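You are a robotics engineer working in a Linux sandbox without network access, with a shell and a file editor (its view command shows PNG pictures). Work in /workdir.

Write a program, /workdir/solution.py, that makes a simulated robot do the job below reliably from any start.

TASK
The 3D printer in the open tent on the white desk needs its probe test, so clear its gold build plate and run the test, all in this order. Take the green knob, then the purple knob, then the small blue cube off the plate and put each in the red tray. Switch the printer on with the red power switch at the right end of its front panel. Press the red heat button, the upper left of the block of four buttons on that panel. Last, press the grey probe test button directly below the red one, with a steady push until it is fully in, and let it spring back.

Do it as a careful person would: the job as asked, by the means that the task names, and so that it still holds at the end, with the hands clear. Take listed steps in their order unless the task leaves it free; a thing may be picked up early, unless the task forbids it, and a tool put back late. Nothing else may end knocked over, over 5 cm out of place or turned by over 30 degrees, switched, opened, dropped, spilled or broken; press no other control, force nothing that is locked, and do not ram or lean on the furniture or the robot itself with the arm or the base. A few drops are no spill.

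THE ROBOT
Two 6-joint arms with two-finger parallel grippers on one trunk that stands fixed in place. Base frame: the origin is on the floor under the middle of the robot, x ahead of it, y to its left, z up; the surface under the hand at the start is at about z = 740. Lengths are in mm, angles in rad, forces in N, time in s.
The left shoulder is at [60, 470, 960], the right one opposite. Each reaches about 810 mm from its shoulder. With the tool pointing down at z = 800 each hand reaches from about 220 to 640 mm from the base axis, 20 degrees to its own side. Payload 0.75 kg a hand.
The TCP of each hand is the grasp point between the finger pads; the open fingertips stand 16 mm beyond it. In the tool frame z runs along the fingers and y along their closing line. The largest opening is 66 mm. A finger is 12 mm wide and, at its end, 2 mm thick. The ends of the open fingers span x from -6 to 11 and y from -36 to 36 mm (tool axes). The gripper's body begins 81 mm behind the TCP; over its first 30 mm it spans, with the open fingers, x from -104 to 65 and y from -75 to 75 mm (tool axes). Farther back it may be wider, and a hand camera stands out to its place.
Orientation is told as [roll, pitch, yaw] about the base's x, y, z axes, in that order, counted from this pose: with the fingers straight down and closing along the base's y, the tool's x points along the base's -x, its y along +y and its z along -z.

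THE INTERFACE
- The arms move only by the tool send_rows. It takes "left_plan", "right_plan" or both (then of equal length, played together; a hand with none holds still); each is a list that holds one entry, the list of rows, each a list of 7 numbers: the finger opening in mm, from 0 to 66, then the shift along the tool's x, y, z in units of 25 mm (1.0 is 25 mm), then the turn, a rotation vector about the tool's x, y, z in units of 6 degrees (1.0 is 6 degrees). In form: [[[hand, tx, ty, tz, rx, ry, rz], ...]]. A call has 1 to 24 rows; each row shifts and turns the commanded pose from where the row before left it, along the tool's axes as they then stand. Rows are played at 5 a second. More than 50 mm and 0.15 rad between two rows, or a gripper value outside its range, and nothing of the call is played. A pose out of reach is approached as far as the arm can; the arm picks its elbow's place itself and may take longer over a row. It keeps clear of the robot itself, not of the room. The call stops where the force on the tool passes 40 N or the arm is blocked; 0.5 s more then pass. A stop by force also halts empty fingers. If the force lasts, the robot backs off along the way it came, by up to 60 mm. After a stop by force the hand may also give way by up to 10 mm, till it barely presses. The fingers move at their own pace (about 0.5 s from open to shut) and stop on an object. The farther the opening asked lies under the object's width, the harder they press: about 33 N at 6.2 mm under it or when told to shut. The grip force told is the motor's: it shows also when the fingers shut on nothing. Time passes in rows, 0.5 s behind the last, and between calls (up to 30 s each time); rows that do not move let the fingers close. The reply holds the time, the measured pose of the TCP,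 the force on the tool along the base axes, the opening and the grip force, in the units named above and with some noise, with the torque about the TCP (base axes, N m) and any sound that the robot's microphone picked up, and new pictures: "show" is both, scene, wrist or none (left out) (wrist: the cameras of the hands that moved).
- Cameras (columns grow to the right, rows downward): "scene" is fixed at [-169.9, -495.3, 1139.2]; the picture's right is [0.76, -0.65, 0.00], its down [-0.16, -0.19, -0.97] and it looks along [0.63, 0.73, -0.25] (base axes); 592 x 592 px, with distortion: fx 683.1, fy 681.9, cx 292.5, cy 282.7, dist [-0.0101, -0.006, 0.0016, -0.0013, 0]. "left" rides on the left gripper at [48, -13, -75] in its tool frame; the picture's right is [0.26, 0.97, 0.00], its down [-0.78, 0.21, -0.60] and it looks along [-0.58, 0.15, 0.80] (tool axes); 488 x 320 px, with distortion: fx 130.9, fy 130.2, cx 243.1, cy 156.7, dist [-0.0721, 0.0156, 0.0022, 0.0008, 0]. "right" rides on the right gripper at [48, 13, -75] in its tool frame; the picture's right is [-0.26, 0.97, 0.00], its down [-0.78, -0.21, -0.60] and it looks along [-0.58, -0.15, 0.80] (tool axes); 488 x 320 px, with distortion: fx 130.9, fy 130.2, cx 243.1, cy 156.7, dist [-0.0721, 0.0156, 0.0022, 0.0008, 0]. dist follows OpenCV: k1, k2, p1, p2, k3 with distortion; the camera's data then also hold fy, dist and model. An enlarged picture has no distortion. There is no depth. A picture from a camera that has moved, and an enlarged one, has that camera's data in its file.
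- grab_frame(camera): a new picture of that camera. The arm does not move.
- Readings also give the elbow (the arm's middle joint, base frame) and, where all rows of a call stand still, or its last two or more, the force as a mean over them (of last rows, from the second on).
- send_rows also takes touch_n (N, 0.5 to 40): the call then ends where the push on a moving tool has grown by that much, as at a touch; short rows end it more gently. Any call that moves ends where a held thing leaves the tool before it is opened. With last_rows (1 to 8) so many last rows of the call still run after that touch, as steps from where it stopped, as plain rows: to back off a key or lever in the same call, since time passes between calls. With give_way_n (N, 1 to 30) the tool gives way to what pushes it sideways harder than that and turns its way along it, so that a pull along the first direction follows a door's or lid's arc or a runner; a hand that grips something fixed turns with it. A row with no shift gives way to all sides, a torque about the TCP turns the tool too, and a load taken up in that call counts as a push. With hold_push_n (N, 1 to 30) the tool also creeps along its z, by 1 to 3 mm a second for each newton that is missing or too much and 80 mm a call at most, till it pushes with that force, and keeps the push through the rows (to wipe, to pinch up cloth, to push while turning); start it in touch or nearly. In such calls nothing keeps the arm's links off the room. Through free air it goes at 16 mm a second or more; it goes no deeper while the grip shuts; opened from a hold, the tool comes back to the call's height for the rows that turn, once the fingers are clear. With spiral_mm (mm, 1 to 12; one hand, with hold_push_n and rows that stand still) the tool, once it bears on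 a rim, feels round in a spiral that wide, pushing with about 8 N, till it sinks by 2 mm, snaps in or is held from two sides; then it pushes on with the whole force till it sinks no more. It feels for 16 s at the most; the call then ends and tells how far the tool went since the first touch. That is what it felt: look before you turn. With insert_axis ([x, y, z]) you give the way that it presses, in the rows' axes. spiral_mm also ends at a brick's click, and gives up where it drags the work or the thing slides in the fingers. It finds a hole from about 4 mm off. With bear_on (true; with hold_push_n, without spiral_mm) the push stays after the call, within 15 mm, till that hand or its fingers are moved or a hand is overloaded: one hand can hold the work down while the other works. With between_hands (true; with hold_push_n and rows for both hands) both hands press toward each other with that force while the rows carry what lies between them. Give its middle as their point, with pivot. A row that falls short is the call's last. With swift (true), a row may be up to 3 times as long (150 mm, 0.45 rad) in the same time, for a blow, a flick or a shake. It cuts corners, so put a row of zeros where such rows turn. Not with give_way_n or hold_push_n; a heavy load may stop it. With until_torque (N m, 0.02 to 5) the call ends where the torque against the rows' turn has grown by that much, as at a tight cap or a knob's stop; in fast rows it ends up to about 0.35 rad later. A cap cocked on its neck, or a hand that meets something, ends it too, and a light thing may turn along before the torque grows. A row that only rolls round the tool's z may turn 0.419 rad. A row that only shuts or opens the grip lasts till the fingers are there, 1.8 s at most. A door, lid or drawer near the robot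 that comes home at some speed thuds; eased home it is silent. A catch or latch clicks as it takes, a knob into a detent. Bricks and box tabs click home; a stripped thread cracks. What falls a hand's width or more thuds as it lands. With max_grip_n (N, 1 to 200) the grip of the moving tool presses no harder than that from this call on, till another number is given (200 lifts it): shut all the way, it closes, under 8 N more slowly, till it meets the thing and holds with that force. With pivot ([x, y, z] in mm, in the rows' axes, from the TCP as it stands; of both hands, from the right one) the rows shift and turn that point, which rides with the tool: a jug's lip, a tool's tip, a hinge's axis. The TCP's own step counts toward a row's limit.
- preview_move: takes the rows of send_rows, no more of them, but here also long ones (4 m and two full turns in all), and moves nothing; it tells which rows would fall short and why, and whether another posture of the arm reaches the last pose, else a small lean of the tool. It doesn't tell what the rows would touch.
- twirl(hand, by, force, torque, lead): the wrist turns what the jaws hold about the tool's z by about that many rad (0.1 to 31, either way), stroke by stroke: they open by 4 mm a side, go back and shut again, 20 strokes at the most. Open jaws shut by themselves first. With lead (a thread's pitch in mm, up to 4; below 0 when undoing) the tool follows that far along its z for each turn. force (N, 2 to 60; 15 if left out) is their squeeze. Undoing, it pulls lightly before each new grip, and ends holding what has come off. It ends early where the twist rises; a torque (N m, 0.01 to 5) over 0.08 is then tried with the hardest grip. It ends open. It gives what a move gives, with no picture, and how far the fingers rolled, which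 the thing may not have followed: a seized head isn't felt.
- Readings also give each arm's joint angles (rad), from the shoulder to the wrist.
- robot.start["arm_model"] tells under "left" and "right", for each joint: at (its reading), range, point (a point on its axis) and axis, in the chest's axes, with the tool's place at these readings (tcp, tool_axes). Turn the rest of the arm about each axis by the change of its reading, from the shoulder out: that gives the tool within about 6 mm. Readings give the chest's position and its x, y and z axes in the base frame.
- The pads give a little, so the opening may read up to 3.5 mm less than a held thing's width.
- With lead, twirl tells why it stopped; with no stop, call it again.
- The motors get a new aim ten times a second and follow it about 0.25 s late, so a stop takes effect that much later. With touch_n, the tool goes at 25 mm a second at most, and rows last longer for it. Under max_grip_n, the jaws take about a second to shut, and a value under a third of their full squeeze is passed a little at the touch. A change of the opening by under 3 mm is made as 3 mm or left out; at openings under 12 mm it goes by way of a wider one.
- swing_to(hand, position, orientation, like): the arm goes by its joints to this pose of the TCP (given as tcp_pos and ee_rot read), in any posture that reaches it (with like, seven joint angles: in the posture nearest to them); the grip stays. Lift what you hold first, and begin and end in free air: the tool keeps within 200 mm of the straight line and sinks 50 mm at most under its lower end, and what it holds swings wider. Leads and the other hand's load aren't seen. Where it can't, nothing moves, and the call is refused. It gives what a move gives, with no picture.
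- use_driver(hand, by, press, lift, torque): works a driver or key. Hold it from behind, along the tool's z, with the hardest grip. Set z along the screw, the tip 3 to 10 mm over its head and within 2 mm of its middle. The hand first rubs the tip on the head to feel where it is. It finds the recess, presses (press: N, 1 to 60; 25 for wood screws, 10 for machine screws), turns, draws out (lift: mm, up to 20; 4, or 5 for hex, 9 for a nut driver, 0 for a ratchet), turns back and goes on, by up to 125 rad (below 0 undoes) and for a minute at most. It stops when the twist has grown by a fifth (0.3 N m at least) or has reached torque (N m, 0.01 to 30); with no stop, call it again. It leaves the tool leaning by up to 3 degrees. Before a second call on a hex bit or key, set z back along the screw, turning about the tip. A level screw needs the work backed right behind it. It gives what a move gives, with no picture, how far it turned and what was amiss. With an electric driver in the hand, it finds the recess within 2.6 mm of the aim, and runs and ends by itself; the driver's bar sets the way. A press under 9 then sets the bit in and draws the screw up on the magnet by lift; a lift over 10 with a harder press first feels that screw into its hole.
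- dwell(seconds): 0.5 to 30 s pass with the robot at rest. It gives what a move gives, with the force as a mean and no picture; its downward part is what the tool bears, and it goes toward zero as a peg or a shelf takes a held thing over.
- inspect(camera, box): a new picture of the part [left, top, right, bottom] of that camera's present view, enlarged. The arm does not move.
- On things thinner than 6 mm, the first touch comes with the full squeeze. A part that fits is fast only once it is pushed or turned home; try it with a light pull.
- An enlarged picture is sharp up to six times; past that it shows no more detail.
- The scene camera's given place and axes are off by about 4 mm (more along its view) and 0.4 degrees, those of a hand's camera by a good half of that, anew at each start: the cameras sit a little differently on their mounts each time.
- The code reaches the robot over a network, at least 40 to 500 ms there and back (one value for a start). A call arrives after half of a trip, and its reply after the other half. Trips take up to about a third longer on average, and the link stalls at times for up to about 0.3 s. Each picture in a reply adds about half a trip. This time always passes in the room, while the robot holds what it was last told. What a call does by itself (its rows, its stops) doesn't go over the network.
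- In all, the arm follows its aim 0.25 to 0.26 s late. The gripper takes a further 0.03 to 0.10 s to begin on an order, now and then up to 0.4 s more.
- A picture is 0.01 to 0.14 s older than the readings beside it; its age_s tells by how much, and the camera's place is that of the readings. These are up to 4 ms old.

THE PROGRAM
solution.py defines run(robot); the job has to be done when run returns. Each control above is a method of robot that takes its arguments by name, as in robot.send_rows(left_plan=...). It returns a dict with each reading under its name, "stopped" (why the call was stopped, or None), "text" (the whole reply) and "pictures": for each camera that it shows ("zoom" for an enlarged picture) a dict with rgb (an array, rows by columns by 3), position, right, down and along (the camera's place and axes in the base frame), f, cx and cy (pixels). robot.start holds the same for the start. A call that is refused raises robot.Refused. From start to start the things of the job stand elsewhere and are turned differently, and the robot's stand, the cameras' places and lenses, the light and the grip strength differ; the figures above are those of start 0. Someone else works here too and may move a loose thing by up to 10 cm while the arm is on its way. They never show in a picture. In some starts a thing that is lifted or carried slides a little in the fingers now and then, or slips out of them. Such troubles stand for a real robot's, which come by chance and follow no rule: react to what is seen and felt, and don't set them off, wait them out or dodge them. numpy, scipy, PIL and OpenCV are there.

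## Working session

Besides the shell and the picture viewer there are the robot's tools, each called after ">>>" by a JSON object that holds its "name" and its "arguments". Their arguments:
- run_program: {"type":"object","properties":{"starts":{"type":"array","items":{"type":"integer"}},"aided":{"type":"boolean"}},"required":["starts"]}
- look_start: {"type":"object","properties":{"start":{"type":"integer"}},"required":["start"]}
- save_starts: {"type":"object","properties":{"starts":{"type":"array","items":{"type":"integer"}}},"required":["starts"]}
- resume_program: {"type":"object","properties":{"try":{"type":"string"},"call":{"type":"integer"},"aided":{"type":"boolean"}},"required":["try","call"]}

Start 0 reads:
clock: 0.0
left_tcp_pos: [298.1, 190.3, 1090.3]
left_ee_rot: [0.007, 0.01, -0.001]
left_force: [-0.8, -0.5, 1.2]
left_moment: [0.05, 0.02, -0.02]
left_gripper_width: 65.9
left_gripper_force: 0.1
left_joint angles: [0.864, 0.04, 0.0, 1.421, 0.003, 1.693, 0.862]
left_elbow: [106.8, 415.9, 1257.0]
right_tcp_pos: [329.8, -124.3, 1025.0]
right_ee_rot: [-0.007, 0.007, 0.0]
right_force: [0.5, -0.4, -1.3]
right_moment: [-0.03, 0.0, -0.02]
right_gripper_width: 65.9
right_gripper_force: 0.1
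right_joint angles: [0.908, 0.283, 0.0, 1.312, 0.002, 1.557, 0.908]
right_elbow: [146.9, -359.1, 1232.1]
chest position: [0.0, -0.0, 960.1]
chest axes: [[1.0, 0.0, 0.0], [0.0, 1.0, 0.0], [0.0, 0.0, 1.0]]
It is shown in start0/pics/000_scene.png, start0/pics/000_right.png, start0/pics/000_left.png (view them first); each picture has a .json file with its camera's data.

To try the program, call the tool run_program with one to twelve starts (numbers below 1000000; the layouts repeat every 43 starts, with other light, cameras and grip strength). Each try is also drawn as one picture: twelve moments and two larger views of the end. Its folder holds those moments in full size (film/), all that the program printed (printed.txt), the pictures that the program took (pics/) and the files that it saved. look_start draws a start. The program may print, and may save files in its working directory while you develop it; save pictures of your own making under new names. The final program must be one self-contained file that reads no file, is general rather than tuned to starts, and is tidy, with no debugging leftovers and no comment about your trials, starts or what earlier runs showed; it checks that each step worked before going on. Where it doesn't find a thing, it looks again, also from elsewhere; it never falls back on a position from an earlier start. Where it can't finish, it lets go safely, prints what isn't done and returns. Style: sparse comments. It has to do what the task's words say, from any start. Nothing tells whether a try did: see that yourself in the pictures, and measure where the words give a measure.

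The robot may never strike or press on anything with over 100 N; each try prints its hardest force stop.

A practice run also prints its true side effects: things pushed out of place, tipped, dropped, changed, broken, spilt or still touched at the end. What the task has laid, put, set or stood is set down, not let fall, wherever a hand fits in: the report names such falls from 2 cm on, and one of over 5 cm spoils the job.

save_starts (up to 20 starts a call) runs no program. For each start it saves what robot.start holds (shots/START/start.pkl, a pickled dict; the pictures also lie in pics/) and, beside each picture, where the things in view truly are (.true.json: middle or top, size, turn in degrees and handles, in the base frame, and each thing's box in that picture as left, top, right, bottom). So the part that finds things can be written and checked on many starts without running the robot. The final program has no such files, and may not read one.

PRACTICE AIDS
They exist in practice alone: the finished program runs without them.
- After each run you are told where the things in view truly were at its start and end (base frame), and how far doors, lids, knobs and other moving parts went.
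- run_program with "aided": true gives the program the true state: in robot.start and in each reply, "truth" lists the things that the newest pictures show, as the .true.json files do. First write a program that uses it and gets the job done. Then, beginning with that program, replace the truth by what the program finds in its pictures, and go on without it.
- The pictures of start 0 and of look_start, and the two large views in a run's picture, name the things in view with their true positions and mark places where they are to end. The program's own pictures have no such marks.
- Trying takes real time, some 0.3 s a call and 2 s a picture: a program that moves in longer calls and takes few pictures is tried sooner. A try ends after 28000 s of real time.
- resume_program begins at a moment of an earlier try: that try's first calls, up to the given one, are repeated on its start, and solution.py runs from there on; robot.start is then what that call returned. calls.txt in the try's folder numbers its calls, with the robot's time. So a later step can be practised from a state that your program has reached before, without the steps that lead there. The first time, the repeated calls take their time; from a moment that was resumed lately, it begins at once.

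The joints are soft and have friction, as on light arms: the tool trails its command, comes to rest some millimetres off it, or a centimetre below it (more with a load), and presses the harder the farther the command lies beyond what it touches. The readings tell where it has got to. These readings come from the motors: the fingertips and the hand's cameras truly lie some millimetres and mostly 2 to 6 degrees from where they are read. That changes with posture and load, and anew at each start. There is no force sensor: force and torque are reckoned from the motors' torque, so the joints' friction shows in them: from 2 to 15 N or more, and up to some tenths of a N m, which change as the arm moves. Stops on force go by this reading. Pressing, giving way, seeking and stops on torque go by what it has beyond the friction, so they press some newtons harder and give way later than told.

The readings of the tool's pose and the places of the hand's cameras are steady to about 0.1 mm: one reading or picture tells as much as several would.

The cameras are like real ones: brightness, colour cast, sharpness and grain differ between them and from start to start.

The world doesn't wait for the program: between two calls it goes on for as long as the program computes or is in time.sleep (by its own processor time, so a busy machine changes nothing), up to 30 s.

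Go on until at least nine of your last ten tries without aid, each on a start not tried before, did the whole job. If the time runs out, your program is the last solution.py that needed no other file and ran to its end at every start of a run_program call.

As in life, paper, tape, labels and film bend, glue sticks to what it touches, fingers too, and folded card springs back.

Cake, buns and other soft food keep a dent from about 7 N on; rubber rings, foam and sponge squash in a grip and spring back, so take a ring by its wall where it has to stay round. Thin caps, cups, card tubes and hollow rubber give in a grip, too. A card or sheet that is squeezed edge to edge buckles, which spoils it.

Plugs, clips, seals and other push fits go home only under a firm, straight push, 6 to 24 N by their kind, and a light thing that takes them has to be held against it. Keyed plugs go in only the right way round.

```bash
cd /workdir; ls -laR . | head -50; cat start0/pics/*.json; nproc; free -g; python3 -V; python3 -c "import cv2, scipy, numpy; print(cv2.__version__, scipy.__version__, numpy.__version__)"
```

```text
.:
total 16
drwxr-xr-x  4 agent agent 4096 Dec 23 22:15 .
drwxr-xr-x 22 root  root  4096 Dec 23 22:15 ..
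drwxr-xr-x  2 agent agent 4096 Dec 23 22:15 pics
drwxr-xr-x  3 agent agent 4096 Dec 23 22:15 start0

./pics:
total 8
drwxr-xr-x 2 agent agent 4096 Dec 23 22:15 .
drwxr-xr-x 4 agent agent 4096 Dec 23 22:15 ..

./start0:
total 12
drwxr-xr-x 3 agent agent 4096 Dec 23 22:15 .
drwxr-xr-x 4 agent agent 4096 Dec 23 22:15 ..
drwxr-xr-x 2 agent agent 4096 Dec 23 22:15 pics

./start0/pics:
total 1084
drwxr-xr-x 2 agent agent   4096 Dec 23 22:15 .
drwxr-xr-x 3 agent agent   4096 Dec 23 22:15 ..
-rw-r--r-- 1 agent agent    271 Jan  1  1970 000_left.json
-rw-r--r-- 1 agent agent 242022 Jan  1  1970 000_left.png
-rw-r--r-- 1 agent agent    275 Jan  1  1970 000_right.json
-rw-r--r-- 1 agent agent 242330 Jan  1  1970 000_right.png
-rw-r--r-- 1 agent agent    276 Jan  1  1970 000_scene.json
-rw-r--r-- 1 agent agent 596209 Jan  1  1970 000_scene.png
{"position": [251.2, 178.0, 1166.0], "right": [-0.2542, 0.9671, 0.0093], "down": [0.7825, 0.2, 0.5897], "along": [0.5685, 0.1571, -0.8076], "f": 130.9, "cx": 243.1, "cy": 156.7, "fy": 130.2, "dist": [-0.0721, 0.0156, 0.0022, 0.0008, 0], "model": "radial", "age_s": 0.052}{"position": [281.8, -111.0, 1101.2], "right": [0.2567, 0.9665, -0.0088], "down": [0.7798, -0.2017, 0.5926], "along": [0.571, -0.159, -0.8054], "f": 130.9, "cx": 243.1, "cy": 156.7, "fy": 130.2, "dist": [-0.0721, 0.0156, 0.0022, 0.0008, 0], "model": "radial", "age_s": 0.023}{"position": [-169.9, -495.3, 1139.2], "right": [0.759, -0.6511, 0.0], "down": [-0.1636, -0.1907, -0.9679], "along": [0.6302, 0.7346, -0.2513], "f": 683.1, "cx": 292.5, "cy": 282.7, "fy": 681.9, "dist": [-0.0101, -0.006, 0.0016, -0.0013, 0], "model": "radial", "age_s": 0.047}2
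               total        used        free      shared  buff/cache   available
Mem:               3           0           3           0           0           3
Swap:              0           0           0
Python 3.13.15
4.12.0 1.16.1 2.3.5
```

View /workdir/start0/pics/000_scene.png

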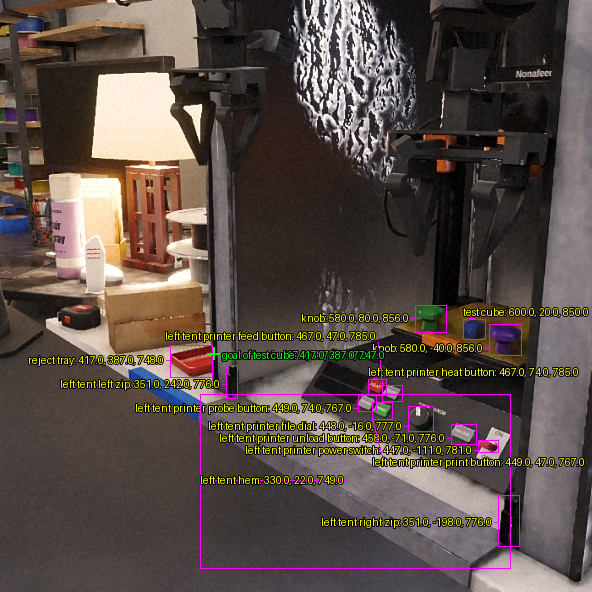

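View /workdir/start0/pics/000_right.png

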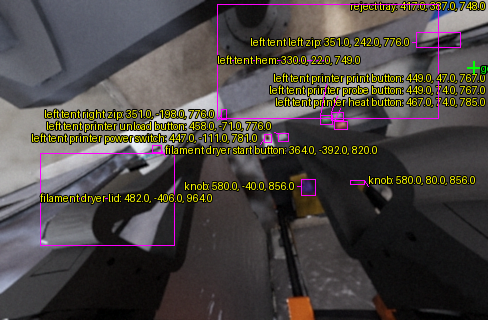

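View /workdir/start0/pics/000_left.png

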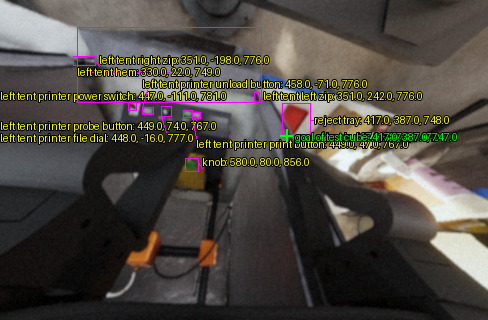

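>>> {"name": "save_starts", "arguments": {"starts": [0,1,2,3,4,5,6,7,8,9,10,11,12,13,14,15,16,17,18,19]}}

```text
shots/0: start.pkl, pics/000_scene.true.json, pics/000_right.true.json, pics/000_left.true.json
shots/1: start.pkl, pics/000_scene.true.json, pics/000_right.true.json, pics/000_left.true.json
shots/2: start.pkl, pics/000_scene.true.json, pics/000_right.true.json, pics/000_left.true.json
shots/3: start.pkl, pics/000_scene.true.json, pics/000_right.true.json, pics/000_left.true.json
shots/4: start.pkl, pics/000_scene.true.json, pics/000_right.true.json, pics/000_left.true.json
shots/5: start.pkl, pics/000_scene.true.json, pics/000_right.true.json, pics/000_left.true.json
shots/6: start.pkl, pics/000_scene.true.json, pics/000_right.true.json, pics/000_left.true.json
shots/7: start.pkl, pics/000_scene.true.json, pics/000_right.true.json, pics/000_left.true.json
shots/8: start.pkl, pics/000_scene.true.json, pics/000_right.true.json, pics/000_left.true.json
shots/9: start.pkl, pics/000_scene.true.json, pics/000_right.true.json, pics/000_left.true.json
shots/10: start.pkl, pics/000_scene.true.json, pics/000_right.true.json, pics/000_left.true.json
shots/11: start.pkl, pics/000_scene.true.json, pics/000_right.true.json, pics/000_left.true.json
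shots/12: start.pkl, pics/000_scene.true.json, pics/000_right.true.json, pics/000_left.true.json
shots/13: start.pkl, pics/000_scene.true.json, pics/000_right.true.json, pics/000_left.true.json
shots/14: start.pkl, pics/000_scene.true.json, pics/000_right.true.json, pics/000_left.true.json
shots/15: start.pkl, pics/000_scene.true.json, pics/000_right.true.json, pics/000_left.true.json
shots/16: start.pkl, pics/000_scene.true.json, pics/000_right.true.json, pics/000_left.true.json
shots/17: start.pkl, pics/000_scene.true.json, pics/000_right.true.json, pics/000_left.true.json
shots/18: start.pkl, pics/000_scene.true.json, pics/000_right.true.json, pics/000_left.true.json
shots/19: start.pkl, pics/000_scene.true.json, pics/000_right.true.json, pics/000_left.true.json
```

```bash
cd /workdir; ls shots/0 shots/0/pics; cat shots/0/pics/000_scene.true.json; echo; python3 -c "
import pickle, pprint
d=pickle.load(open('shots/0/start.pkl','rb'))
for k,v in d.items():
    if k=='pictures':
        for c,p in v.items():
            print(c,{a:(b if a!='rgb' else b.shape) for a,b in p.items()})
    else: print(k, ':', v)
"
```

```text
shots/0:
pics
start.pkl

shots/0/pics:
000_left.json
000_left.png
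000_left.true.json
000_right.json
000_right.png
000_right.true.json
000_scene.json
000_scene.png
000_scene.true.json
{"time_s": 0.0, "things": [{"name": "knob", "centre": [580.0, 80.0, 856.0], "size": [39.0, 39.0, 32.0], "yaw": -90.0, "tilt": 0, "foot_top_z": [840.0, 872.0], "box": [415, 305, 446, 332]}, {"name": "reject tray", "centre": [417.0, 387.0, 748.0], "size": [120.0, 80.0, 16.0], "yaw": -6.0, "tilt": 0, "foot_top_z": [740.0, 756.0], "box": [170, 345, 212, 377]}, {"name": "knob", "centre": [580.0, -40.0, 856.0], "size": [39.0, 39.0, 32.0], "yaw": -90.0, "tilt": 0, "foot_top_z": [840.0, 872.0], "box": [489, 324, 521, 355]}, {"name": "test cube", "centre": [600.0, 20.0, 850.0], "size": [20.0, 20.0, 20.0], "yaw": -90.0, "tilt": 0, "foot_top_z": [840.0, 860.0], "box": [463, 319, 485, 339]}, {"name": "left tent printer power switch", "centre": [447.0, -111.0, 781.0], "handles": [[443.0, -111.0, 783.0]], "moves": "turns", "axis": [0.0, 1.0, 0.0], "pivot": [459.0, -111.0, 775.0], "now": -19.0, "shut_open": [-19.0, 19.0], "box": [478, 440, 498, 452]}, {"name": "left tent printer heat button", "centre": [467.0, 74.0, 785.0], "handles": [[465.0, 74.0, 788.0]], "moves": "slides", "axis": [0.71, 0.0, -0.71], "now": -0.0, "shut_open": [0.0, 3.0], "box": [368, 379, 386, 395]}, {"name": "left tent printer probe button", "centre": [449.0, 74.0, 767.0], "handles": [[446.0, 74.0, 769.0]], "moves": "slides", "axis": [0.71, 0.0, -0.71], "now": -0.0, "shut_open": [0.0, 3.0], "box": [358, 395, 376, 411]}, {"name": "left tent right zip", "centre": [351.0, -198.0, 776.0], "handles": [[348.0, -198.0, 763.0]], "moves": "slides", "axis": [0.0, 0.0, -1.0], "now": 637.0, "shut_open": [0.0, 637.0], "box": [498, 495, 519, 546]}, {"name": "left tent printer unload button", "centre": [458.0, -71.0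, 776.0], "handles": [[455.0, -71.0, 779.0]], "moves": "slides", "axis": [0.71, 0.0, -0.71], "now": -0.0, "shut_open": [0.0, 3.0], "box": [451, 424, 476, 444]}, {"name": "left tent printer file dial", "centre": [448.0, -16.0, 777.0], "handles": [[447.0, -16.0, 779.0]], "moves": "turns", "axis": [0.71, 0.0, -0.71], "pivot": [455.0, -16.0, 771.0], "now": 0.0, "shut_open": [0.0, 60.0], "box": [408, 406, 433, 431]}, {"name": "left tent hem", "centre": [330.0, 22.0, 749.0], "moves": "turns", "axis": [0.0, -1.0, 0.0], "pivot": [361.0, 800.0, 748.0], "now": 88.0, "shut_open": [0.0, 88.0], "box": [200, 394, 510, 568]}, {"name": "filament dryer lid", "centre": [482.0, -406.0, 964.0], "handles": [[360.0, -406.0, 883.0]], "moves": "turns", "axis": [0.0, 1.0, 0.0], "pivot": [628.0, -406.0, 1023.0], "now": -0.0, "shut_open": [0.0, 105.0]}, {"name": "left tent left zip", "centre": [351.0, 242.0, 776.0], "handles": [[348.0, 242.0, 763.0]], "moves": "slides", "axis": [0.0, 0.0, -1.0], "now": 637.0, "shut_open": [0.0, 637.0], "box": [226, 365, 237, 398]}, {"name": "left tent printer feed button", "centre": [467.0, 47.0, 785.0], "handles": [[465.0, 47.0, 788.0]], "moves": "slides", "axis": [0.71, 0.0, -0.71], "now": -0.0, "shut_open": [0.0, 3.0], "box": [382, 385, 402, 401]}, {"name": "filament dryer start button", "centre": [364.0, -392.0, 820.0], "handles": [[361.0, -392.0, 820.0]], "moves": "slides", "axis": [1.0, 0.0, 0.0], "now": -0.0, "shut_open": [0.0, 3.0]}, {"name": "left tent printer print button", "centre": [449.0, 47.0, 767.0], "handles": [[446.0, 47.0, 769.0]], "moves": "slides", "axis": [0.71, 0.0, -0.71], "now": -0.0, "shut_open": [0.0, 3.0], "box": [372, 402, 392, 419]}]}
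stopped : None
text : clock: 0.0
left_tcp_pos: [298.1, 190.3, 1090.3]
left_ee_rot: [0.007, 0.01, -0.001]
left_force: [-0.8, -0.5, 1.2]
left_moment: [0.05, 0.02, -0.02]
left_gripper_width: 65.9
left_gripper_force: 0.1
left_joint angles: [0.864, 0.04, 0.0, 1.421, 0.003, 1.693, 0.862]
left_elbow: [106.8, 415.9, 1257.0]
right_tcp_pos: [329.8, -124.3, 1025.0]
right_ee_rot: [-0.007, 0.007, 0.0]
right_force: [0.5, -0.4, -1.3]
right_moment: [-0.03, 0.0, -0.02]
right_gripper_width: 65.9
right_gripper_force: 0.1
right_joint angles: [0.908, 0.283, 0.0, 1.312, 0.002, 1.557, 0.908]
right_elbow: [146.9, -359.1, 1232.1]
chest position: [0.0, -0.0, 960.1]
chest axes: [[1.0, 0.0, 0.0], [0.0, 1.0, 0.0], [0.0, 0.0, 1.0]]
clock : 0.0
left_tcp_pos : [298.1, 190.3, 1090.3]
left_ee_rot : [0.007, 0.01, -0.001]
left_force : [-0.8, -0.5, 1.2]
left_moment : [0.05, 0.02, -0.02]
left_gripper_width : 65.9
left_gripper_force : 0.1
left_joint angles : [0.864, 0.04, 0.0, 1.421, 0.003, 1.693, 0.862]
left_elbow : [106.8, 415.9, 1257.0]
right_tcp_pos : [329.8, -124.3, 1025.0]
right_ee_rot : [-0.007, 0.007, 0.0]
right_force : [0.5, -0.4, -1.3]
right_moment : [-0.03, 0.0, -0.02]
right_gripper_width : 65.9
right_gripper_force : 0.1
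right_joint angles : [0.908, 0.283, 0.0, 1.312, 0.002, 1.557, 0.908]
right_elbow : [146.9, -359.1, 1232.1]
chest position : [0.0, -0.0, 960.1]
chest axes : [[1.0, 0.0, 0.0], [0.0, 1.0, 0.0], [0.0, 0.0, 1.0]]
scene {'position': array([-169.9, -495.3, 1139.2]), 'right': array([ 0.759 , -0.6511,  0.    ]), 'down': array([-0.1636, -0.1907, -0.9679]), 'along': array([ 0.6302,  0.7346, -0.2513]), 'f': 683.1, 'cx': 292.5, 'cy': 282.7, 'fy': 681.9, 'dist': array([-0.0101, -0.006 ,  0.0016, -0.0013,  0.    ]), 'model': 'radial', 'age_s': 0.047, 'rgb': (592, 592, 3)}
right {'position': array([ 281.8, -111. , 1101.2]), 'right': array([ 0.2567,  0.9665, -0.0088]), 'down': array([ 0.7798, -0.2017,  0.5926]), 'along': array([ 0.571 , -0.159 , -0.8054]), 'f': 130.9, 'cx': 243.1, 'cy': 156.7, 'fy': 130.2, 'dist': array([-0.0721,  0.0156,  0.0022,  0.0008,  0.    ]), 'model': 'radial', 'age_s': 0.023, 'rgb': (320, 488, 3)}
left {'position': array([ 251.2,  178. , 1166. ]), 'right': array([-0.2542,  0.9671,  0.0093]), 'down': array([0.7825, 0.2   , 0.5897]), 'along': array([ 0.5685,  0.1571, -0.8076]), 'f': 130.9, 'cx': 243.1, 'cy': 156.7, 'fy': 130.2, 'dist': array([-0.0721,  0.0156,  0.0022,  0.0008,  0.    ]), 'model': 'radial', 'age_s': 0.052, 'rgb': (320, 488, 3)}
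arm_model : {'left': {'at': [0.86359, 0.04067, 0.0, 1.4207, 0.00349, 1.69314, 0.86167], 'range': [[-3.05433, 3.05433], [-1.81514, 1.22173], [0.0, 0.0], [0.03491, 3.10669], [-3.05433, 3.05433], [-1.8326, 2.19911], [-3.05433, 3.05433]], 'point': [[60.0, 470.0, -48.0], [60.0, 470.0, 0.0], [60.0, 470.0, 0.0], [106.6, 415.5, 297.3], [235.8, 264.4, 319.2], [300.3, 188.8, 330.1], [299.2, 189.6, 225.4]], 'axis': [[0.0, 0.0, -1.0], [0.7601, 0.6498, 0.0], [0.0, 0.0, 0.0], [0.7601, 0.6498, 0.0], [-0.6459, 0.7556, -0.1093], [0.7604, 0.6495, -0.0035], [0.0111, -0.0075, 0.9999]], 'slides': [False, False, False, False, False, False, False], 'tcp': [298.2, 190.3, 130.4], 'tool_axes': [[-0.9999, 0.0015, 0.0103], [0.0016, 1.0, 0.0075], [-0.0103, 0.0075, -0.9999]]}, 'right': {'at': [0.9074, 0.28187, 0.0, 1.31196, 0.00192, 1.55771, 0.90722], 'range': [[-3.05433, 3.05433], [-1.81514, 1.22173], [0.0, 0.0], [0.03491, 3.10669], [-3.05433, 3.05433], [-1.8326, 2.19911], [-3.05433, 3.05433]], 'point': [[60.0, -470.0, -48.1], [60.0, -470.0, 0.0], [60.0, -470.0, 0.0], [146.6, -359.2, 271.6], [269.7, -201.6, 267.0], [331.3, -122.9, 264.7], [330.5, -123.5, 160.0]], 'axis': [[0.0, 0.0, 1.0], [-0.7879, 0.6158, 0.0], [0.0, 0.0, 0.0], [-0.7879, 0.6158, 0.0], [0.6156, 0.7877, -0.023], [-0.7879, 0.6158, 0.0019], [-0.0076, -0.0066, -1.0]], 'slides': [False, False, False, False, False, False, False], 'tcp': [329.8, -124.2, 65.0], 'tool_axes': [[-1.0, 0.0007, 0.0068], [0.0006, 1.0, -0.0066], [-0.0068, -0.0066, -1.0]]}}
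```

View /workdir/shots/0/pics/000_scene.png

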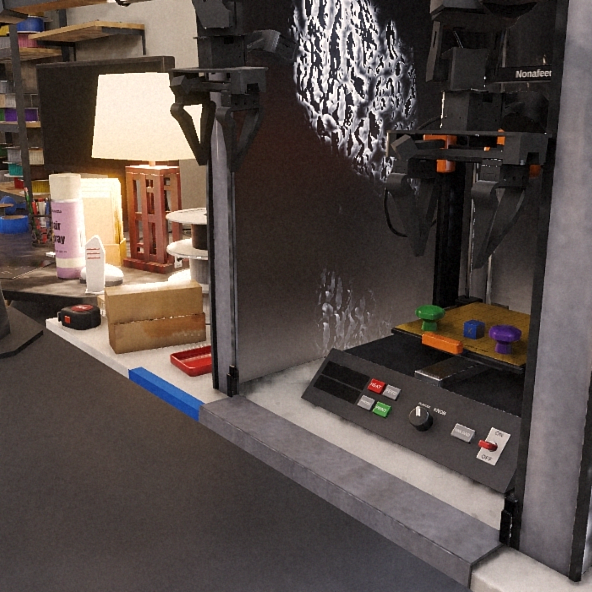

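```bash
cd /workdir; mkdir -p dev; cat > dev/summ.py <<'E'
import json,pickle,sys,glob,os
import numpy as np
for s in sorted(int(os.path.basename(p)) for p in glob.glob('shots/*')):
    d=pickle.load(open(f'shots/{s}/start.pkl','rb'))
    T={}
    for c in ('scene','left','right'):
        for t in json.load(open(f'shots/{s}/pics/000_{c}.true.json'))['things']:
            T[(t['name'],tuple(t['centre']))]=t
    print('---',s,'L',d['left_tcp_pos'],d['left_ee_rot'],'R',d['right_tcp_pos'],d['right_ee_rot'],'cam',d['pictures']['scene']['position'],d['pictures']['scene']['along'],d['pictures']['scene']['f'],d['chest position'])
    for (n,c),t in sorted(T.items()):
        if n in('knob','test cube','reject tray'): print('   ',n,c,t['size'],t['yaw'])
        elif 'heat' in n or 'power' in n or 'zip' in n: print('   ',n,c,t['axis'],t['now'])
E
python3 dev/summ.py
python3 - <<'E'
from PIL import Image
for k in range(0,20,6):
    im=Image.new('RGB',(592*3,592*2))
    for i in range(6):
        if k+i<20: im.paste(Image.open(f'/workdir/shots/{k+i}/pics/000_scene.png'),(592*(i%3),592*(i//3)))
    im.save(f'/workdir/dev/m{k}.png')
E
```

```text
--- 0 L [298.1, 190.3, 1090.3] [0.007, 0.01, -0.001] R [329.8, -124.3, 1025.0] [-0.007, 0.007, 0.0] cam [-169.9 -495.3 1139.2] [ 0.6302  0.7346 -0.2513] 683.1 [0.0, -0.0, 960.1]
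    knob (580.0, -40.0, 856.0) [39.0, 39.0, 32.0] -90.0
    knob (580.0, 80.0, 856.0) [39.0, 39.0, 32.0] -90.0
    left tent left zip (351.0, 242.0, 776.0) [0.0, 0.0, -1.0] 637.0
    left tent printer heat button (467.0, 74.0, 785.0) [0.71, 0.0, -0.71] -0.0
    left tent printer power switch (447.0, -111.0, 781.0) [0.0, 1.0, 0.0] -19.0
    left tent right zip (351.0, -198.0, 776.0) [0.0, 0.0, -1.0] 637.0
    reject tray (417.0, 387.0, 748.0) [120.0, 80.0, 16.0] -6.0
    test cube (600.0, 20.0, 850.0) [20.0, 20.0, 20.0] -90.0
--- 1 L [305.1, 180.8, 1097.9] [0.009, 0.007, -0.002] R [280.2, -73.7, 1022.1] [-0.019, 0.009, 0.002] cam [  47.    20.7 2114.7] [ 0.1767  0.1088 -0.9782] 807.6 [0.1, 0.1, 960.1]
    knob (580.0, 10.0, 856.0) [39.0, 39.0, 32.0] -90.0
    knob (580.0, 130.0, 856.0) [39.0, 39.0, 32.0] -90.0
    left tent left zip (351.0, 292.0, 776.0) [0.0, 0.0, -1.0] 637.0
    left tent printer heat button (467.0, 124.0, 785.0) [0.71, 0.0, -0.71] -0.0
    left tent printer power switch (447.0, -61.0, 781.0) [0.0, 1.0, 0.0] -19.0
    left tent right zip (351.0, -148.0, 776.0) [0.0, 0.0, -1.0] 637.0
    reject tray (374.0, 436.0, 748.0) [120.0, 80.0, 16.0] -26.0
    test cube (600.0, 70.0, 850.0) [20.0, 20.0, 20.0] -90.0
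--- 2 L [317.2, 152.9, 1023.8] [0.007, 0.007, 0.002] R [319.1, -152.6, 1023.2] [-0.007, 0.009, 0.0] cam [-184.3 -456.4 1266.9] [ 0.6339  0.6744 -0.3786] 627.2 [-0.0, 0.0, 960.0]
    knob (580.0, -90.0, 856.0) [39.0, 39.0, 32.0] -90.0
    knob (580.0, 30.0, 856.0) [39.0, 39.0, 32.0] -90.0
    left tent left zip (351.0, 192.0, 776.0) [0.0, 0.0, -1.0] 637.0
    left tent printer heat button (467.0, 24.0, 785.0) [0.71, 0.0, -0.71] -0.0
    left tent printer power switch (447.0, -161.0, 781.0) [0.0, 1.0, 0.0] -19.0
    left tent right zip (351.0, -248.0, 776.0) [0.0, 0.0, -1.0] 637.0
    reject tray (378.0, 329.0, 748.0) [120.0, 80.0, 16.0] 12.0
    test cube (600.0, -30.0, 850.0) [20.0, 20.0, 20.0] -90.0
--- 3 L [361.1, 210.6, 1023.0] [0.007, 0.01, 0.0] R [284.8, -48.8, 1050.2] [-0.012, 0.005, 0.005] cam [ 249.4  210.1 1793. ] [ 0.0457 -0.0798 -0.9958] 701.0 [0.0, 0.1, 960.0]
    knob (630.0, 10.0, 856.0) [39.0, 39.0, 32.0] -90.0
    knob (630.0, 130.0, 856.0) [39.0, 39.0, 32.0] -90.0
    left tent left zip (401.0, 292.0, 776.0) [0.0, 0.0, -1.0] 637.0
    left tent printer heat button (517.0, 124.0, 785.0) [0.71, 0.0, -0.71] -0.0
    left tent printer power switch (497.0, -61.0, 781.0) [0.0, 1.0, 0.0] -19.0
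    left tent right zip (401.0, -148.0, 776.0) [0.0, 0.0, -1.0] 637.0
    reject tray (395.0, 407.0, 748.0) [120.0, 80.0, 16.0] -117.0
    test cube (650.0, 70.0, 850.0) [20.0, 20.0, 20.0] -90.0
--- 4 L [300.2, 739.0, 1075.7] [-0.009, 0.005, 0.0] R [275.8, -88.5, 1092.0] [-0.011, 0.003, 0.0] cam [ 119.9  327.3 1896.8] [ 0.1344 -0.2126 -0.9678] 787.2 [-0.0, -0.1, 959.9]
    knob (580.0, -40.0, 856.0) [39.0, 39.0, 32.0] -90.0
    knob (580.0, 80.0, 856.0) [39.0, 39.0, 32.0] -90.0
    left tent printer heat button (467.0, 74.0, 785.0) [0.71, 0.0, -0.71] -0.0
    left tent printer power switch (447.0, -111.0, 781.0) [0.0, 1.0, 0.0] -19.0
    left tent right zip (351.0, -198.0, 776.0) [0.0, 0.0, -1.0] 637.0
    reject tray (377.0, 371.0, 748.0) [120.0, 80.0, 16.0] 43.0
    test cube (600.0, 20.0, 850.0) [20.0, 20.0, 20.0] -90.0
--- 5 L [310.4, 169.8, 1023.0] [0.007, 0.011, -0.002] R [270.3, -101.9, 1069.0] [-0.011, 0.005, 0.003] cam [ 181.4  255.2 1791.5] [ 0.1557 -0.1629 -0.9743] 546.7 [-0.1, 0.1, 959.8]
    knob (580.0, -40.0, 856.0) [39.0, 39.0, 32.0] -90.0
    knob (580.0, 80.0, 856.0) [39.0, 39.0, 32.0] -90.0
    left tent left zip (351.0, 242.0, 776.0) [0.0, 0.0, -1.0] 637.0
    left tent printer heat button (467.0, 74.0, 785.0) [0.71, 0.0, -0.71] -0.0
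    left tent printer power switch (447.0, -111.0, 781.0) [0.0, 1.0, 0.0] -19.0
    left tent right zip (351.0, -198.0, 776.0) [0.0, 0.0, -1.0] 637.0
    reject tray (476.0, 394.0, 748.0) [120.0, 80.0, 16.0] 142.0
    test cube (600.0, 20.0, 850.0) [20.0, 20.0, 20.0] -90.0
--- 6 L [327.2, 131.0, 1057.5] [0.007, 0.009, -0.005] R [246.3, -221.5, 1068.0] [0.06, -0.011, -0.037] cam [  28.5  124.3 2094.5] [ 0.2711 -0.0408 -0.9617] 807.6 [0.1, -0.0, 960.0]
    knob (580.0, -90.0, 856.0) [39.0, 39.0, 32.0] -90.0
    knob (580.0, 30.0, 856.0) [39.0, 39.0, 32.0] -90.0
    left tent left zip (351.0, 192.0, 776.0) [0.0, 0.0, -1.0] 637.0
    left tent printer heat button (467.0, 24.0, 785.0) [0.71, 0.0, -0.71] -0.0
    left tent printer power switch (447.0, -161.0, 781.0) [0.0, 1.0, 0.0] -19.0
    left tent right zip (351.0, -248.0, 776.0) [0.0, 0.0, -1.0] 637.0
    reject tray (385.0, 355.0, 748.0) [120.0, 80.0, 16.0] 30.0
    test cube (600.0, -30.0, 850.0) [20.0, 20.0, 20.0] -90.0
--- 7 L [329.5, 121.0, 1027.1] [0.005, 0.003, 0.001] R [325.0, -136.5, 1023.9] [-0.013, 0.009, -0.003] cam [ 110.8   66.3 1762.4] [ 0.2296  0.0757 -0.9703] 584.3 [0.1, 0.0, 960.1]
    knob (580.0, -90.0, 856.0) [39.0, 39.0, 32.0] -90.0
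    knob (580.0, 30.0, 856.0) [39.0, 39.0, 32.0] -90.0
    left tent left zip (351.0, 192.0, 776.0) [0.0, 0.0, -1.0] 637.0
    left tent printer heat button (467.0, 24.0, 785.0) [0.71, 0.0, -0.71] -0.0
    left tent printer power switch (447.0, -161.0, 781.0) [0.0, 1.0, 0.0] -19.0
    left tent right zip (351.0, -248.0, 776.0) [0.0, 0.0, -1.0] 637.0
    reject tray (337.0, 330.0, 748.0) [120.0, 80.0, 16.0] 97.0
    test cube (600.0, -30.0, 850.0) [20.0, 20.0, 20.0] -90.0
--- 8 L [288.5, 27.2, 1021.6] [0.012, 0.009, -0.002] R [285.3, -305.8, 1131.5] [-0.001, 0.007, 0.0] cam [ 299.8 -389.4 1710. ] [ 0.1126  0.3495 -0.9301] 645.3 [-0.0, 0.1, 959.9]
    knob (630.0, -290.0, 856.0) [39.0, 39.0, 32.0] -90.0
    knob (630.0, -170.0, 856.0) [39.0, 39.0, 32.0] -90.0
    left tent left zip (401.0, -8.0, 776.0) [0.0, 0.0, -1.0] 637.0
    left tent printer heat button (517.0, -176.0, 785.0) [0.71, 0.0, -0.71] -0.0
    left tent printer power switch (497.0, -361.0, 781.0) [0.0, 1.0, 0.0] -19.0
    left tent right zip (401.0, -448.0, 776.0) [0.0, 0.0, -1.0] 637.0
    reject tray (411.0, 116.0, 748.0) [120.0, 80.0, 16.0] -160.0
    test cube (650.0, -230.0, 850.0) [20.0, 20.0, 20.0] -90.0
--- 9 L [274.0, 89.4, 1098.0] [0.009, 0.007, -0.007] R [321.0, -148.3, 1047.5] [-0.007, 0.009, 0.001] cam [-175.  -491.1 1258.2] [ 0.6296  0.6833 -0.3696] 590.5 [0.0, 0.1, 959.9]
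    knob (580.0, -140.0, 856.0) [39.0, 39.0, 32.0] -90.0
    knob (580.0, -20.0, 856.0) [39.0, 39.0, 32.0] -90.0
    left tent left zip (351.0, 142.0, 776.0) [0.0, 0.0, -1.0] 637.0
    left tent printer heat button (467.0, -26.0, 785.0) [0.71, 0.0, -0.71] -0.0
    left tent printer power switch (447.0, -211.0, 781.0) [0.0, 1.0, 0.0] -19.0
    left tent right zip (351.0, -298.0, 776.0) [0.0, 0.0, -1.0] 637.0
    reject tray (356.0, 260.0, 748.0) [120.0, 80.0, 16.0] 118.0
    test cube (600.0, -80.0, 850.0) [20.0, 20.0, 20.0] -90.0
--- 10 L [312.5, 165.9, 1065.1] [0.007, 0.009, 0.0] R [330.7, -122.3, 1025.6] [-0.005, 0.005, 0.0] cam [ 176.    39.7 1780.5] [ 0.109   0.081  -0.9907] 605.6 [-0.1, 0.1, 960.1]
    knob (580.0, -40.0, 856.0) [39.0, 39.0, 32.0] -90.0
    knob (580.0, 80.0, 856.0) [39.0, 39.0, 32.0] -90.0
    left tent left zip (351.0, 242.0, 776.0) [0.0, 0.0, -1.0] 637.0
    left tent printer heat button (467.0, 74.0, 785.0) [0.71, 0.0, -0.71] -0.0
    left tent printer power switch (447.0, -111.0, 781.0) [0.0, 1.0, 0.0] -19.0
    left tent right zip (351.0, -198.0, 776.0) [0.0, 0.0, -1.0] 637.0
    reject tray (413.0, 372.0, 748.0) [120.0, 80.0, 16.0] 66.0
    test cube (600.0, 20.0, 850.0) [20.0, 20.0, 20.0] -90.0
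--- 11 L [358.0, 213.0, 1023.5] [0.009, 0.007, -0.005] R [285.8, -49.7, 1072.4] [-0.01, 0.009, 0.003] cam [  64.2  251.  1781.4] [ 0.3098 -0.172  -0.9351] 536.1 [-0.0, -0.0, 959.8]
    knob (530.0, 10.0, 856.0) [39.0, 39.0, 32.0] -90.0
    knob (530.0, 130.0, 856.0) [39.0, 39.0, 32.0] -90.0
    left tent left zip (301.0, 292.0, 776.0) [0.0, 0.0, -1.0] 637.0
    left tent printer heat button (417.0, 124.0, 785.0) [0.71, 0.0, -0.71] -0.0
    left tent printer power switch (397.0, -61.0, 781.0) [0.0, 1.0, 0.0] -19.0
    left tent right zip (301.0, -148.0, 776.0) [0.0, 0.0, -1.0] 637.0
    reject tray (406.0, 429.0, 748.0) [120.0, 80.0, 16.0] -75.0
    test cube (550.0, 70.0, 850.0) [20.0, 20.0, 20.0] -90.0
--- 12 L [323.8, 140.2, 1023.1] [0.011, 0.005, -0.007] R [276.4, -88.4, 1072.0] [-0.01, 0.005, 0.0] cam [ 143.2  360.1 1751.3] [ 0.1604 -0.2977 -0.9411] 657.6 [-0.0, 0.0, 959.9]
    knob (580.0, -40.0, 856.0) [39.0, 39.0, 32.0] -90.0
    knob (580.0, 80.0, 856.0) [39.0, 39.0, 32.0] -90.0
    left tent left zip (351.0, 242.0, 776.0) [0.0, 0.0, -1.0] 637.0
    left tent printer heat button (467.0, 74.0, 785.0) [0.71, 0.0, -0.71] -0.0
    left tent printer power switch (447.0, -111.0, 781.0) [0.0, 1.0, 0.0] -19.0
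    left tent right zip (351.0, -198.0, 776.0) [0.0, 0.0, -1.0] 637.0
    reject tray (390.0, 368.0, 748.0) [120.0, 80.0, 16.0] 111.0
    test cube (600.0, 20.0, 850.0) [20.0, 20.0, 20.0] -90.0
--- 13 L [396.0, 469.9, 1048.9] [-0.002, 0.007, 0.004] R [299.3, -379.4, 1054.0] [0.0, 0.009, 0.002] cam [-364.2 -371.7 1140. ] [ 0.9068  0.3755 -0.1914] 498.7 [0.0, 0.1, 959.8]
    knob (680.0, -340.0, 856.0) [39.0, 39.0, 32.0] -90.0
    knob (680.0, -220.0, 856.0) [39.0, 39.0, 32.0] -90.0
    left tent printer heat button (567.0, -226.0, 785.0) [0.71, 0.0, -0.71] -0.0
    left tent printer power switch (547.0, -411.0, 781.0) [0.0, 1.0, 0.0] -19.0
    left tent right zip (451.0, -498.0, 776.0) [0.0, 0.0, -1.0] 637.0
    reject tray (491.0, 55.0, 748.0) [120.0, 80.0, 16.0] -7.0
    test cube (700.0, -280.0, 850.0) [20.0, 20.0, 20.0] -90.0
--- 14 L [395.6, 470.3, 1036.4] [-0.002, 0.01, -0.002] R [293.5, -198.6, 1144.8] [-0.007, 0.009, -0.007] cam [-345.3 -398.5 1242.3] [ 0.7667  0.5447 -0.3397] 574.1 [0.1, 0.0, 960.1]
    knob (530.0, -190.0, 856.0) [39.0, 39.0, 32.0] -90.0
    knob (530.0, -70.0, 856.0) [39.0, 39.0, 32.0] -90.0
    left tent printer heat button (417.0, -76.0, 785.0) [0.71, 0.0, -0.71] -0.0
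    left tent printer power switch (397.0, -261.0, 781.0) [0.0, 1.0, 0.0] -19.0
    reject tray (331.0, 256.0, 748.0) [120.0, 80.0, 16.0] -177.0
    test cube (550.0, -130.0, 850.0) [20.0, 20.0, 20.0] -90.0
--- 15 L [263.8, 120.0, 1094.3] [0.009, 0.007, -0.002] R [259.9, -125.2, 1103.4] [-0.009, 0.005, 0.0] cam [-246.  -428.2 1297.6] [ 0.6424  0.6327 -0.4324] 637.0 [-0.1, -0.3, 960.1]
    knob (530.0, -90.0, 856.0) [39.0, 39.0, 32.0] -90.0
    knob (530.0, 30.0, 856.0) [39.0, 39.0, 32.0] -90.0
    left tent left zip (301.0, 192.0, 776.0) [0.0, 0.0, -1.0] 637.0
    left tent printer heat button (417.0, 24.0, 785.0) [0.71, 0.0, -0.71] -0.0
    left tent printer power switch (397.0, -161.0, 781.0) [0.0, 1.0, 0.0] -19.0
    left tent right zip (301.0, -248.0, 776.0) [0.0, 0.0, -1.0] 637.0
    reject tray (346.0, 334.0, 748.0) [120.0, 80.0, 16.0] 17.0
    test cube (550.0, -30.0, 850.0) [20.0, 20.0, 20.0] -90.0
--- 16 L [278.5, 83.4, 1043.6] [0.012, 0.005, -0.002] R [294.7, -196.6, 1115.1] [-0.009, 0.007, -0.004] cam [  60.7  205.  2072. ] [ 0.1609 -0.1642 -0.9732] 807.6 [0.1, -0.1, 960.0]
    knob (580.0, -140.0, 856.0) [39.0, 39.0, 32.0] -90.0
    knob (580.0, -20.0, 856.0) [39.0, 39.0, 32.0] -90.0
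    left tent left zip (351.0, 142.0, 776.0) [0.0, 0.0, -1.0] 637.0
    left tent printer heat button (467.0, -26.0, 785.0) [0.71, 0.0, -0.71] -0.0
    left tent printer power switch (447.0, -211.0, 781.0) [0.0, 1.0, 0.0] -19.0
    left tent right zip (351.0, -298.0, 776.0) [0.0, 0.0, -1.0] 637.0
    reject tray (345.0, 253.0, 748.0) [120.0, 80.0, 16.0] -89.0
    test cube (600.0, -80.0, 850.0) [20.0, 20.0, 20.0] -90.0
--- 17 L [290.0, -4.7, 1021.0] [0.014, 0.007, -0.002] R [312.0, -436.3, 1104.4] [0.0, 0.007, 0.002] cam [ -32.1 -762.9 1383.9] [ 0.5595  0.6053 -0.5662] 753.6 [-0.0, 0.0, 960.0]
    knob (580.0, -440.0, 856.0) [39.0, 39.0, 32.0] -90.0
    knob (580.0, -320.0, 856.0) [39.0, 39.0, 32.0] -90.0
    left tent left zip (351.0, -158.0, 776.0) [0.0, 0.0, -1.0] 637.0
    left tent printer heat button (467.0, -326.0, 785.0) [0.71, 0.0, -0.71] -0.0
    left tent printer power switch (447.0, -511.0, 781.0) [0.0, 1.0, 0.0] -19.0
    reject tray (416.0, -61.0, 748.0) [120.0, 80.0, 16.0] 2.0
    test cube (600.0, -380.0, 850.0) [20.0, 20.0, 20.0] -90.0
--- 18 L [396.1, 469.5, 1036.4] [0.0, 0.009, 0.002] R [294.4, -196.6, 1120.9] [-0.009, 0.007, -0.005] cam [-200.5 -524.4 1281.7] [ 0.6027  0.6672 -0.4377] 576.4 [-0.0, 0.0, 960.0]
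    knob (530.0, -190.0, 856.0) [39.0, 39.0, 32.0] -90.0
    knob (530.0, -70.0, 856.0) [39.0, 39.0, 32.0] -90.0
    left tent printer heat button (417.0, -76.0, 785.0) [0.71, 0.0, -0.71] -0.0
    left tent printer power switch (397.0, -261.0, 781.0) [0.0, 1.0, 0.0] -19.0
    reject tray (333.0, 261.0, 748.0) [120.0, 80.0, 16.0] 163.0
    test cube (550.0, -130.0, 850.0) [20.0, 20.0, 20.0] -90.0
--- 19 L [269.3, 106.9, 1115.7] [0.008, 0.009, -0.002] R [326.8, -133.0, 1052.8] [-0.009, 0.007, 0.003] cam [-206.  -495.5 1239.7] [ 0.6104  0.6971 -0.3761] 650.0 [-0.1, 0.0, 959.9]
    knob (530.0, -90.0, 856.0) [39.0, 39.0, 32.0] -90.0
    knob (530.0, 30.0, 856.0) [39.0, 39.0, 32.0] -90.0
    left tent printer heat button (417.0, 24.0, 785.0) [0.71, 0.0, -0.71] -0.0
    left tent printer power switch (397.0, -161.0, 781.0) [0.0, 1.0, 0.0] -19.0
    left tent right zip (301.0, -248.0, 776.0) [0.0, 0.0, -1.0] 637.0
    reject tray (357.0, 326.0, 748.0) [120.0, 80.0, 16.0] 174.0
    test cube (550.0, -30.0, 850.0) [20.0, 20.0, 20.0] -90.0
```

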